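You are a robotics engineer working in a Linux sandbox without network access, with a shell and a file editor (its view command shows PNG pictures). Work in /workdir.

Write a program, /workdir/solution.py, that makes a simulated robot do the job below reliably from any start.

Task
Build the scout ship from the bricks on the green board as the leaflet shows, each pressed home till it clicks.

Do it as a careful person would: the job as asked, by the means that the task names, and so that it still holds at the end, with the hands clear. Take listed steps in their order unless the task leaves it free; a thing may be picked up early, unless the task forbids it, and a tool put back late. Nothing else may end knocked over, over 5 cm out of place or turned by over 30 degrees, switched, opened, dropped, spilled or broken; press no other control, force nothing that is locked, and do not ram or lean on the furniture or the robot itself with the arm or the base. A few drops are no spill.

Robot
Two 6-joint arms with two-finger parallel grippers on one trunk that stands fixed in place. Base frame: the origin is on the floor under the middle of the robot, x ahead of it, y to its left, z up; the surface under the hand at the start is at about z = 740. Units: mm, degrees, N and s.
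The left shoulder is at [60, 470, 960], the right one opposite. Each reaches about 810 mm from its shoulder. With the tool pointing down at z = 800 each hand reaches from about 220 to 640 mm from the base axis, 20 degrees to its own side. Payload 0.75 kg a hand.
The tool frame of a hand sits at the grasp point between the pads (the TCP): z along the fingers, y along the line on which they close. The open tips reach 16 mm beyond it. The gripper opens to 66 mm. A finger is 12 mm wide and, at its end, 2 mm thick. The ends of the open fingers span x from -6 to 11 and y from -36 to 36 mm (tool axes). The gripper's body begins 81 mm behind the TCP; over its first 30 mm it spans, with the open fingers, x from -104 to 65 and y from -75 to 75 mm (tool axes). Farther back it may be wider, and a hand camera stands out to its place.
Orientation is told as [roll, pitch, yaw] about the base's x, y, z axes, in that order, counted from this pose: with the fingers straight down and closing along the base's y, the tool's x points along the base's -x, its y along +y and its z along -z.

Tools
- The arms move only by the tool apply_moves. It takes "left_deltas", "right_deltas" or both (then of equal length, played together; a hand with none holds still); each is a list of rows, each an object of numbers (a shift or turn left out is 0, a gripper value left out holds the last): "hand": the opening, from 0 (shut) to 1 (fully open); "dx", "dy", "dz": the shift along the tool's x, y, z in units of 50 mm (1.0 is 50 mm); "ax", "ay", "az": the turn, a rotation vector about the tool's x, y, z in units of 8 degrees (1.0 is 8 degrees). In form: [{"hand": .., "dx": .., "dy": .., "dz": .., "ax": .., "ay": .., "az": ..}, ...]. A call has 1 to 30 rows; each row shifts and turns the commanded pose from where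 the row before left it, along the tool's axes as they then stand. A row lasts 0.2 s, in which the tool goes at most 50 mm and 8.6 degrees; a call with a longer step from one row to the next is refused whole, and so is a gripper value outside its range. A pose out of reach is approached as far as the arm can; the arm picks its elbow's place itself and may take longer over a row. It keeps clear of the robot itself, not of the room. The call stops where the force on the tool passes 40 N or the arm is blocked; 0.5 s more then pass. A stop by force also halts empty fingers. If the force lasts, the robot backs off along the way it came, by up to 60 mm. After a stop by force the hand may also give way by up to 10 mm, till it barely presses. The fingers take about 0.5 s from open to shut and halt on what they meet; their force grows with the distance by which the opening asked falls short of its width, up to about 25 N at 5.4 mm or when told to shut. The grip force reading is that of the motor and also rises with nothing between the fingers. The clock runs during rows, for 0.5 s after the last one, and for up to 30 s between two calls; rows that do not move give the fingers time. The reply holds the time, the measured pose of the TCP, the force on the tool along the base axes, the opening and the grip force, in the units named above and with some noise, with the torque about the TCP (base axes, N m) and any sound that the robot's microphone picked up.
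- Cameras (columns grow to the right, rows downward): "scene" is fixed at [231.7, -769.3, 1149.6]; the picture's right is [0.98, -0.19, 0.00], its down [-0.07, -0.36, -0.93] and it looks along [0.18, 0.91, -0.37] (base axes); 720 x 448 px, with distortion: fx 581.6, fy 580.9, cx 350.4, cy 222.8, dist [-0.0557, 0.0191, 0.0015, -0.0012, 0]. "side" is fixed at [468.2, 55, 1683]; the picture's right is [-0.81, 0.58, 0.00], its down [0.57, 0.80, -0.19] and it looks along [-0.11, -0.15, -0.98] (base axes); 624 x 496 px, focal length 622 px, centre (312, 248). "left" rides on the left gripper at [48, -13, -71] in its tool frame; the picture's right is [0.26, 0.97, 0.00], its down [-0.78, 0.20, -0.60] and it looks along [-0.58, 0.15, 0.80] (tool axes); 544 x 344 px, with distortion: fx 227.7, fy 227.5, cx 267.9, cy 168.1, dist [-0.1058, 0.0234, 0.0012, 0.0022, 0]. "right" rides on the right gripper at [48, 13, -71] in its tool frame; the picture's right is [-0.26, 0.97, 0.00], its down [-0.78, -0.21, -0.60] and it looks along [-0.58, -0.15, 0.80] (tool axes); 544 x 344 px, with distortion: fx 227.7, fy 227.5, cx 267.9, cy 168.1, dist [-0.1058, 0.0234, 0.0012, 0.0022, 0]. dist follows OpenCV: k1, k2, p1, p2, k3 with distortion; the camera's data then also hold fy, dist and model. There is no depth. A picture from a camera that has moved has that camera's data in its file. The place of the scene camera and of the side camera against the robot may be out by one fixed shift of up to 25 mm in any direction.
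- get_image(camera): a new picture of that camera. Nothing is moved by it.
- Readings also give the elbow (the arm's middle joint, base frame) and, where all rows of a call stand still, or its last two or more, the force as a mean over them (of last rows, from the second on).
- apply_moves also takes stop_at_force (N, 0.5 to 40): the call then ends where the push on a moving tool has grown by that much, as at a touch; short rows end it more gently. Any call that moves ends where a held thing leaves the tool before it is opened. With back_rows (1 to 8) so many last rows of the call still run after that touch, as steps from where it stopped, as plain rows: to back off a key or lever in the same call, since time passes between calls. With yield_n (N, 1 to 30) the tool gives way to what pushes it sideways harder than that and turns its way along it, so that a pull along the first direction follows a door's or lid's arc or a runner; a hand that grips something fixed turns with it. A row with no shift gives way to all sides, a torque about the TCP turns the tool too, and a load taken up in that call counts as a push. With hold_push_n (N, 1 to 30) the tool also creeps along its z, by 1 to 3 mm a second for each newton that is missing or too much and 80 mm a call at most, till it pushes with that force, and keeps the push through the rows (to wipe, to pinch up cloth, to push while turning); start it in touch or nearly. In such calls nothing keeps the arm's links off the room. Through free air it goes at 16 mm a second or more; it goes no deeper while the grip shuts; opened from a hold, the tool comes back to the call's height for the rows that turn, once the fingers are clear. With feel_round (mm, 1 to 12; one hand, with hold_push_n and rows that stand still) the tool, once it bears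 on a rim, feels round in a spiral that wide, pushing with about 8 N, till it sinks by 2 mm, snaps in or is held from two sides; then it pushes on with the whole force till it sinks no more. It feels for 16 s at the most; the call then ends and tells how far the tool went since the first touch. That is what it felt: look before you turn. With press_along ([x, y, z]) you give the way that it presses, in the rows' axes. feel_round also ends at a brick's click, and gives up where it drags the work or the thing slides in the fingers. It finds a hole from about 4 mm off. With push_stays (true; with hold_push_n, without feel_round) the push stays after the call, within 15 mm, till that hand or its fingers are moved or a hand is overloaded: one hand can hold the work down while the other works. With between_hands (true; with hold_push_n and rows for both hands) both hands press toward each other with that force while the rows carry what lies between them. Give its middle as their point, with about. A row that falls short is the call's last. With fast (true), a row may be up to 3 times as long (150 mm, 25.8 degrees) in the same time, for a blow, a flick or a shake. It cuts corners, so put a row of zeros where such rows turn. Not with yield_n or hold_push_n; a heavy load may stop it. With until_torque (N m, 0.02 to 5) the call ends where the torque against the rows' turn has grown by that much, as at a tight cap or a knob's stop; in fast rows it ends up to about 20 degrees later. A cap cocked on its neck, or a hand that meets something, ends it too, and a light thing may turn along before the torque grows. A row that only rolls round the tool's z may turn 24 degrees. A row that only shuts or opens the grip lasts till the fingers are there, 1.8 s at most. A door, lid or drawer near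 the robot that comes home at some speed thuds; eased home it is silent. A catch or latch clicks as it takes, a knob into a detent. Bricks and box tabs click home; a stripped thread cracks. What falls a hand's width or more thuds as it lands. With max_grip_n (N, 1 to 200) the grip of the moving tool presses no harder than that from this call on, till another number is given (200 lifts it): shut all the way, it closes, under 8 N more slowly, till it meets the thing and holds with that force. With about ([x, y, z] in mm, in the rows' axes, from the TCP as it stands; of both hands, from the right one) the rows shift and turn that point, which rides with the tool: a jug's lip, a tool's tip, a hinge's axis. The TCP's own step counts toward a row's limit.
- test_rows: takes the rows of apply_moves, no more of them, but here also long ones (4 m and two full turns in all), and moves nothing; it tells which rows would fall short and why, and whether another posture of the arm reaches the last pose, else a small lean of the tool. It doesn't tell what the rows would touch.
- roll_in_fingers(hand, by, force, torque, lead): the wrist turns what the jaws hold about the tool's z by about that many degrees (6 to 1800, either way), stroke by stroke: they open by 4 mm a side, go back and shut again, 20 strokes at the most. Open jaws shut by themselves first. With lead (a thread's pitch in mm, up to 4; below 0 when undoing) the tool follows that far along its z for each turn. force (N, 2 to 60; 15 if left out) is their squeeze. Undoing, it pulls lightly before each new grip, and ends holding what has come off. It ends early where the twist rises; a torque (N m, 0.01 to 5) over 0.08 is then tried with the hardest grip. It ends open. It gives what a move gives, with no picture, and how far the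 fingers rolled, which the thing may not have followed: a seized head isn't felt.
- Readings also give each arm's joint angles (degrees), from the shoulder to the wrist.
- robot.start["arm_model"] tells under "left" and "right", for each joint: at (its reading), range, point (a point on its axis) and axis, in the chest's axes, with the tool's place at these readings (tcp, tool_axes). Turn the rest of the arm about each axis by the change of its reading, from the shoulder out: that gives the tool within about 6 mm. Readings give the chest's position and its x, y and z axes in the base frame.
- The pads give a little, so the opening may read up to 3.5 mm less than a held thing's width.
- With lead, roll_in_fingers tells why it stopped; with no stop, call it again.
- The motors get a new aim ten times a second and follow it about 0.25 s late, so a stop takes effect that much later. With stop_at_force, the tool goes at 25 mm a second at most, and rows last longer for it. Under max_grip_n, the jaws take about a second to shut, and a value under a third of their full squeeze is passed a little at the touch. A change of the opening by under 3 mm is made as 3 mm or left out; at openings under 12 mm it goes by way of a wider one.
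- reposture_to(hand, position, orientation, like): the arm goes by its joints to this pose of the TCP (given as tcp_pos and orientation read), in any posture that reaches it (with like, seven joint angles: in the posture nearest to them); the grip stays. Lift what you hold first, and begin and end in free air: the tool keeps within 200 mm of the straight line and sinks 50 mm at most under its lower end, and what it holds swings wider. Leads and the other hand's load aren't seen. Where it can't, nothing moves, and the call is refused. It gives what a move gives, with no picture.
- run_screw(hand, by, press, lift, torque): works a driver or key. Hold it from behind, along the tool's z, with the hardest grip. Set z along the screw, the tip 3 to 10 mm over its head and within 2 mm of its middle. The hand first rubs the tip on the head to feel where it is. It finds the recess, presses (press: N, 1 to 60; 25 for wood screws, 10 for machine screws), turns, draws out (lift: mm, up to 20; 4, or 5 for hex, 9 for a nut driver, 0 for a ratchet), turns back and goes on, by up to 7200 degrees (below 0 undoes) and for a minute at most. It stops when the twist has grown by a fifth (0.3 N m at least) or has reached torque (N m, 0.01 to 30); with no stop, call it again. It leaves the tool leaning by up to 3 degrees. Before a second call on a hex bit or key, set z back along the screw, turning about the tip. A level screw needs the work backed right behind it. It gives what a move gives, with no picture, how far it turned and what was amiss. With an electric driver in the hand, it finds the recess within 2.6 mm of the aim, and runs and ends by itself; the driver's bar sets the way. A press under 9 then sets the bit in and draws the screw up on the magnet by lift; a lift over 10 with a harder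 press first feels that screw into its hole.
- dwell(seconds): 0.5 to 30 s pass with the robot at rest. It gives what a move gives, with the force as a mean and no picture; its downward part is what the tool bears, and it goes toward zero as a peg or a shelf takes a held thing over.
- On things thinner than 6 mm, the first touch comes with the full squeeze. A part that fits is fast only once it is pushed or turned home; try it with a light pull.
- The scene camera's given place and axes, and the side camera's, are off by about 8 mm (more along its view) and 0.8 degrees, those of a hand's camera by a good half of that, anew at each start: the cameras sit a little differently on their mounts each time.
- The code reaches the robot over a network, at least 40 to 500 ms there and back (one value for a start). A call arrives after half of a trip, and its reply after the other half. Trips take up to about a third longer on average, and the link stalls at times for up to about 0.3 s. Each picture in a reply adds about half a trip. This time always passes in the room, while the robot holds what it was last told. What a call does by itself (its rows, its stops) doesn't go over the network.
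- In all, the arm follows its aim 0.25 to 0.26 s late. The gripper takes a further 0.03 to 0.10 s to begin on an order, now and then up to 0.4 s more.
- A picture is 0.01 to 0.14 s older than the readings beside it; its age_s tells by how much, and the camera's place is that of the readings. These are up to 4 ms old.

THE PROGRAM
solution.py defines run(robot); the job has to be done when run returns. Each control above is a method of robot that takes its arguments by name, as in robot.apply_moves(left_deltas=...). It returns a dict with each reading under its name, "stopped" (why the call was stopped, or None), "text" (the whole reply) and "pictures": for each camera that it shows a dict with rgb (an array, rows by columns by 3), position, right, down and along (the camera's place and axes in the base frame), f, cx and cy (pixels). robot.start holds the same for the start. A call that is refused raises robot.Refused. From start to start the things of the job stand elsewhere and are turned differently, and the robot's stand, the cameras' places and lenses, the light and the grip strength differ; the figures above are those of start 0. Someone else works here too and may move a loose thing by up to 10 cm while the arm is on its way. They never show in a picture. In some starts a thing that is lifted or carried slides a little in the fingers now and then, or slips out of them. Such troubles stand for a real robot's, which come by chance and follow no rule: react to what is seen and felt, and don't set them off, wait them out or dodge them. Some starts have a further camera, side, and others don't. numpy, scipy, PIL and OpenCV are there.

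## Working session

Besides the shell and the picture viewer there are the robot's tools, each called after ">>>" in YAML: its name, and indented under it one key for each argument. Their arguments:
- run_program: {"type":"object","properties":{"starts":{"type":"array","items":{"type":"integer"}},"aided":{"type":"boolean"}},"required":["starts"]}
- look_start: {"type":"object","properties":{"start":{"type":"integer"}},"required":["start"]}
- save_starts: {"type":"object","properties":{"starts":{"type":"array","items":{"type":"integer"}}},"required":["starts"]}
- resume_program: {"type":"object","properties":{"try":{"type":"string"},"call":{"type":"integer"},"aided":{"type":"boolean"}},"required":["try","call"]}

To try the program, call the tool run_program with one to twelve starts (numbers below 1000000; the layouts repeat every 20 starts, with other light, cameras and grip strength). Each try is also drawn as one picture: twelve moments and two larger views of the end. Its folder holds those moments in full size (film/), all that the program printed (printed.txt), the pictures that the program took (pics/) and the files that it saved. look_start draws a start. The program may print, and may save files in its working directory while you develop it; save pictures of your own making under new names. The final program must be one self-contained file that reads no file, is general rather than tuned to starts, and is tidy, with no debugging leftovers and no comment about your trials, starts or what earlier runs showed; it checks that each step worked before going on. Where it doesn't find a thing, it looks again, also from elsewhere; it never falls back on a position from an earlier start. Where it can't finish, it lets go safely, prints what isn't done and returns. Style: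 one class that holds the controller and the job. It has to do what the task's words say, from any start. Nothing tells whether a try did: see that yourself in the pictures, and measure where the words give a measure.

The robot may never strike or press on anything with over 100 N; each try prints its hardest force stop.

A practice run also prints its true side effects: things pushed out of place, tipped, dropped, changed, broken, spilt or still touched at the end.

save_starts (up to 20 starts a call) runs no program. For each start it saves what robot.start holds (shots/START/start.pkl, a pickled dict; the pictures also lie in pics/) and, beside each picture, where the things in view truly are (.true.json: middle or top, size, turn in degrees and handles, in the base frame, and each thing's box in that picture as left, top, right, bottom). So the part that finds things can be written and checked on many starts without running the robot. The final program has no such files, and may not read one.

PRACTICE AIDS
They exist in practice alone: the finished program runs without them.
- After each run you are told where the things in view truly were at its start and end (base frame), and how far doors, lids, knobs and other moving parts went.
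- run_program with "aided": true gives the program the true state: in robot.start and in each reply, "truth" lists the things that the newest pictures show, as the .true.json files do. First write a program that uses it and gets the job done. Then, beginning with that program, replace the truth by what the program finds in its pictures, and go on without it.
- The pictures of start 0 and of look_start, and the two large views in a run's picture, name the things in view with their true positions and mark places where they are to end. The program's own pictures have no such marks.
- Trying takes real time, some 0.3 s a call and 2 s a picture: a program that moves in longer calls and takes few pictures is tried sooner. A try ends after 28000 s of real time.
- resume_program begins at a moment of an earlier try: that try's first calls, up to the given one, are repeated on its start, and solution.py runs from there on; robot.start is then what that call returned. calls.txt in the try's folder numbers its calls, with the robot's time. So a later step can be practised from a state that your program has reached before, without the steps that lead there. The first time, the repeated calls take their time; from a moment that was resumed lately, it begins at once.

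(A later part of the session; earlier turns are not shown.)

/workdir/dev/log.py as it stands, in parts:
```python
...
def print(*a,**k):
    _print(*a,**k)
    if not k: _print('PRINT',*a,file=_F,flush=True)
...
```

```bash
cd /workdir && cat > dev/z4.py <<'EOF'
import numpy as np
# plate x,y,turn ; then 8 bricks x,y,z,turn ; plate at start
R={213:((377,-10,-91),[(377,-26,757,89),(377,-2,757,-91),(378,14,757,89),(393,-27,757,-1),(361,-26,757,179),(377,-30,766,89),(377,-11,766,89),(377,-34,776,89)],(381,-10)),
230:((373,-1,139),[(361,9,757,-40),(379,-6,757,-130),(391,-17,757,-41),(351,-3,757,-131),(371,22,757,50),(358,12,766,-41),(373,-1,766,-41),(355,15,776,-40)],(378,-1)),
231:((381,12,178),[(365,12,757,178),(389,11,757,-1),(405,11,757,-2),(364,-4,757,-92),(365,28,757,88),(361,12,766,178),(381,12,766,-2),(357,12,776,-2)],(387,13)),
232:((381,26,-91),[(381,10,757,-91),(381,34,757,-91),(382,50,757,89),(397,9,757,-1),(365,10,757,179),(381,6,766,-91),(381,26,766,89),(381,2,776,89)],(393,37)),
233:((363,-30,-90),[(364,-46,757,-90),(363,-22,757,-90),(363,-6,757,91),(380,-46,757,1),(348,-47,757,-179),(364,-50,766,91),(363,-30,766,91),(364,-54,776,91)],(381,-10)),
234:((290,-163,-134),[(279,-174,757,-134),(296,-157,757,-44),(307,-146,757,46),(291,-185,757,-44),(268,-163,757,136),(276,-177,766,46),(290,-163,766,46),(274,-180,776,46)],(298,-170)),
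235:((415,-63,-35),[(401,-54,757,-35),(421,-68,757,-35),(434,-77,757,-35),(392,-67,757,-125),(411,-41,757,55),(398,-52,766,145),(415,-63,766,-35),(395,-49,776,-35)],(407,-71)),
236:((330,87,-89),[(330,71,757,-89),(330,95,757,-179),(329,111,757,91),(346,71,757,1),(314,70,757,-179),(330,67,766,91),(330,87,766,91),(330,63,776,91)],(331,90)),
237:((373,-15,-89),[(374,-31,757,-89),(373,-7,757,-89),(373,9,757,91),(390,-30,757,1),(358,-31,757,-179),(374,-35,766,-89),(374,-15,766,91),(374,-39,776,91)],(381,-10)),
238:((335,-37,-14),[(319,-33,757,166),(343,-39,757,-104),(358,-42,757,-14),(316,-49,757,-103),(323,-17,757,76),(316,-32,766,-14),(335,-37,766,-14),(312,-31,776,-14)],(341,-37)),
239:((381,-19,-90),[(381,-35,757,90),(381,-11,757,-90),(381,5,757,90),(397,-35,757,0),(365,-35,757,180),(381,-39,766,-90),(381,-19,766,90),(381,-43,776,90)],(381,-10)),
242:((411,20,159),[(396,26,757,159),(419,17,757,-21),(434,12,757,-21),(391,11,757,-111),(402,41,757,69),(393,28,766,159),(411,20,766,-21),(389,29,776,-21)],(425,24))}
want=np.array([(-16,0,757),(8,0,757),(24,0,757),(-16,-16,757),(-16,16,757),(-20,0,766),(0,0,766),(-24,0,776)])
for k,(p,b,p0) in R.items():
    b=np.array(b,float); a=np.radians(b[2,3]); M=np.array([[np.cos(a),np.sin(a)],[-np.sin(a),np.cos(a)]])
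    rel=np.c_[(b[:,:2]-p[:2])@M.T,b[:,2]]
    print(k,'worst mm',np.abs(rel-want).max().round(1),'slopes',((b[[3,4,6,7],3]-b[2,3]+180)%360-180),'plate moved',np.hypot(*(np.array(p[:2])-p0)).round())
EOF
python3 dev/z4.py; cmp solution.py bak/solution_068.py && echo clean; grep -n "open(\|pickle\|truth\|^import\|^from\|^class\|^def run" solution.py; grep -n "^\s*#" solution.py | grep -v -- "-----" | head -40; cat runs/068_start237/printed.txt
```

```text
213 worst mm 1.0 slopes [-90.  90.   0.   0.] plate moved 4.0
230 worst mm 0.7 slopes [-90.  91.   0.   1.] plate moved 5.0
231 worst mm 0.8 slopes [-90.  90.   0.   0.] plate moved 6.0
232 worst mm 0.7 slopes [-90.  90.   0.   0.] plate moved 16.0
233 worst mm 0.7 slopes [-90.  90.   0.   0.] plate moved 27.0
234 worst mm 0.9 slopes [-90.  90.   0.   0.] plate moved 11.0
235 worst mm 0.7 slopes [-90.  90.   0.   0.] plate moved 11.0
236 worst mm 0.7 slopes [-90.  90.   0.   0.] plate moved 3.0
237 worst mm 1.0 slopes [-90.  90.   0.   0.] plate moved 9.0
238 worst mm 0.7 slopes [-89.  90.   0.   0.] plate moved 6.0
239 worst mm 0.0 slopes [-90.  90.   0.   0.] plate moved 9.0
242 worst mm 1.0 slopes [-90.  90.   0.   0.] plate moved 15.0
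clean
6:from itertools import cycle, islice, product
7:from types import SimpleNamespace as Record
9:import cv2
10:import numpy as np
11:from scipy.spatial.transform import Rotation
1146:class ShipBuilder:
2250:def run(robot):
338:# One Kalman filter holds, for each hand, its joint offsets, a fixed shift, the error of its camera
339:# mount and a drift that is forgotten as the arm moves; and x, y and heading of the board and the plate.
956:# The robot's stand in the base frame, and how far the table reaches before the board's middle.
1118:# The leaflet's steps: colour, kind, place on the plate, layer and the way the brick faces.
1123:# For each joint: how far it trails its aim by friction and by weight (degrees), and its stiffness (N m a radian).
1127:# Places round a seat at which to feel for the studs, and the push for a brick that covers so many studs.
1131:# How far off to look for an edge (pixels), in each round of fitting a picture.
1133:# The odds, in square mm of outline, from which the pictures leave no doubt about a brick's kind.
yellow brick: the left hand was stopped on its way
black brick: the black brick doesn't get over its seat
The scout ship is built.
```

View /workdir/runs/068_start237/film.png

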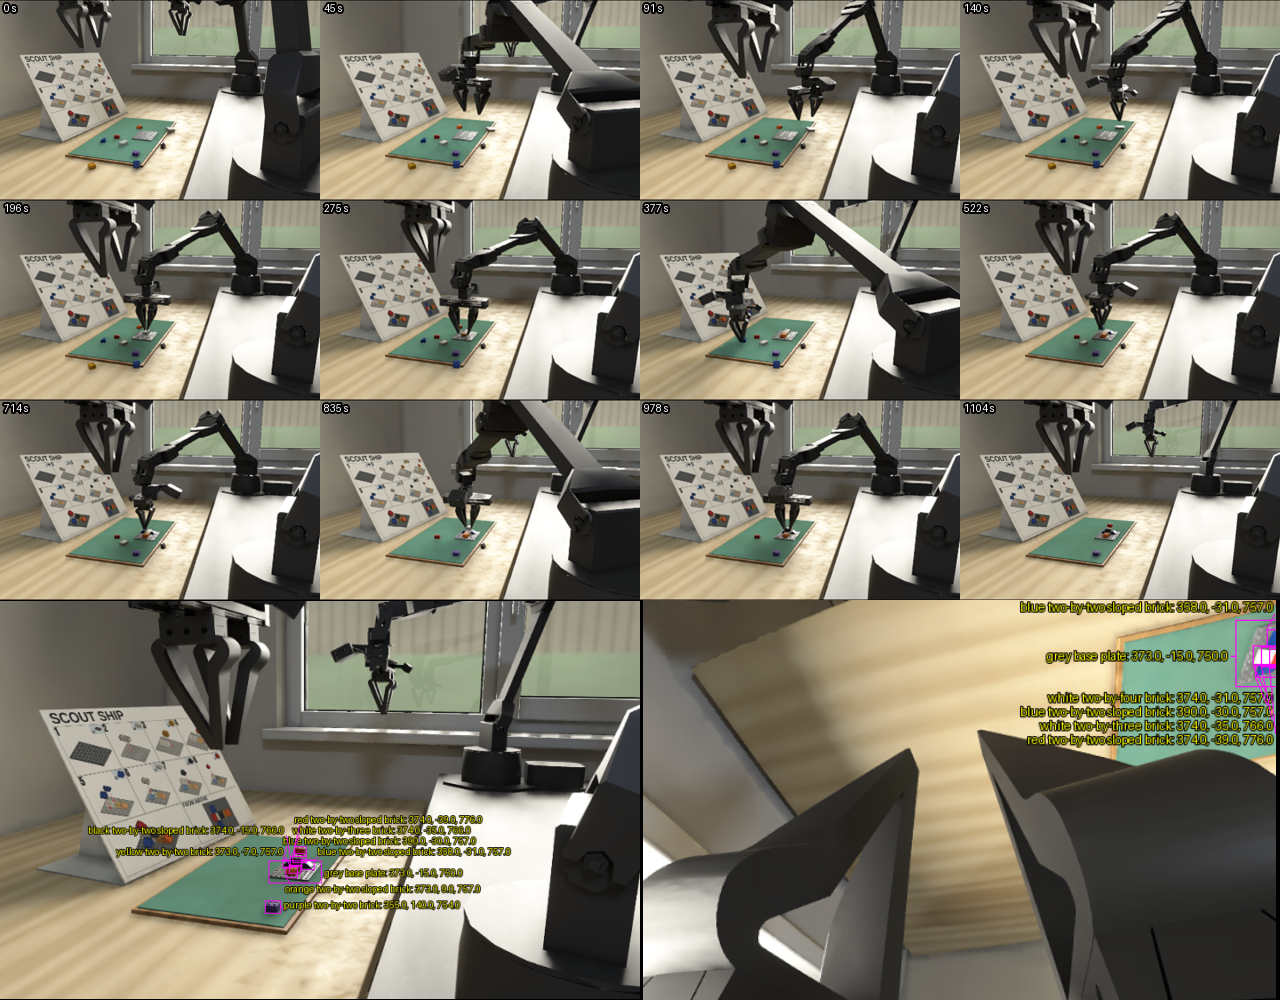

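```bash
cd /workdir && head -5 runs/068_start237/calls.txt | cut -c1-250; for d in runs/068_*; do echo "== $d"; grep -i -E "stop(ped)?[^_]|thud|left the|slip|block" $d/calls.txt | cut -c1-220 | head -8; done; ls runs/068_start237
```

```text
1 1.4 s reposture_to
2 2.3 s reposture_to
3 5.1 s apply_moves
4 6.9 s apply_moves
5 7.1 s get_image
== runs/068_start213
== runs/068_start230
== runs/068_start231
== runs/068_start232
== runs/068_start233
== runs/068_start234
== runs/068_start235
== runs/068_start236
== runs/068_start237
== runs/068_start238
== runs/068_start239
== runs/068_start242
calls.txt
film
film.png
pics
printed.txt
solution.py
```

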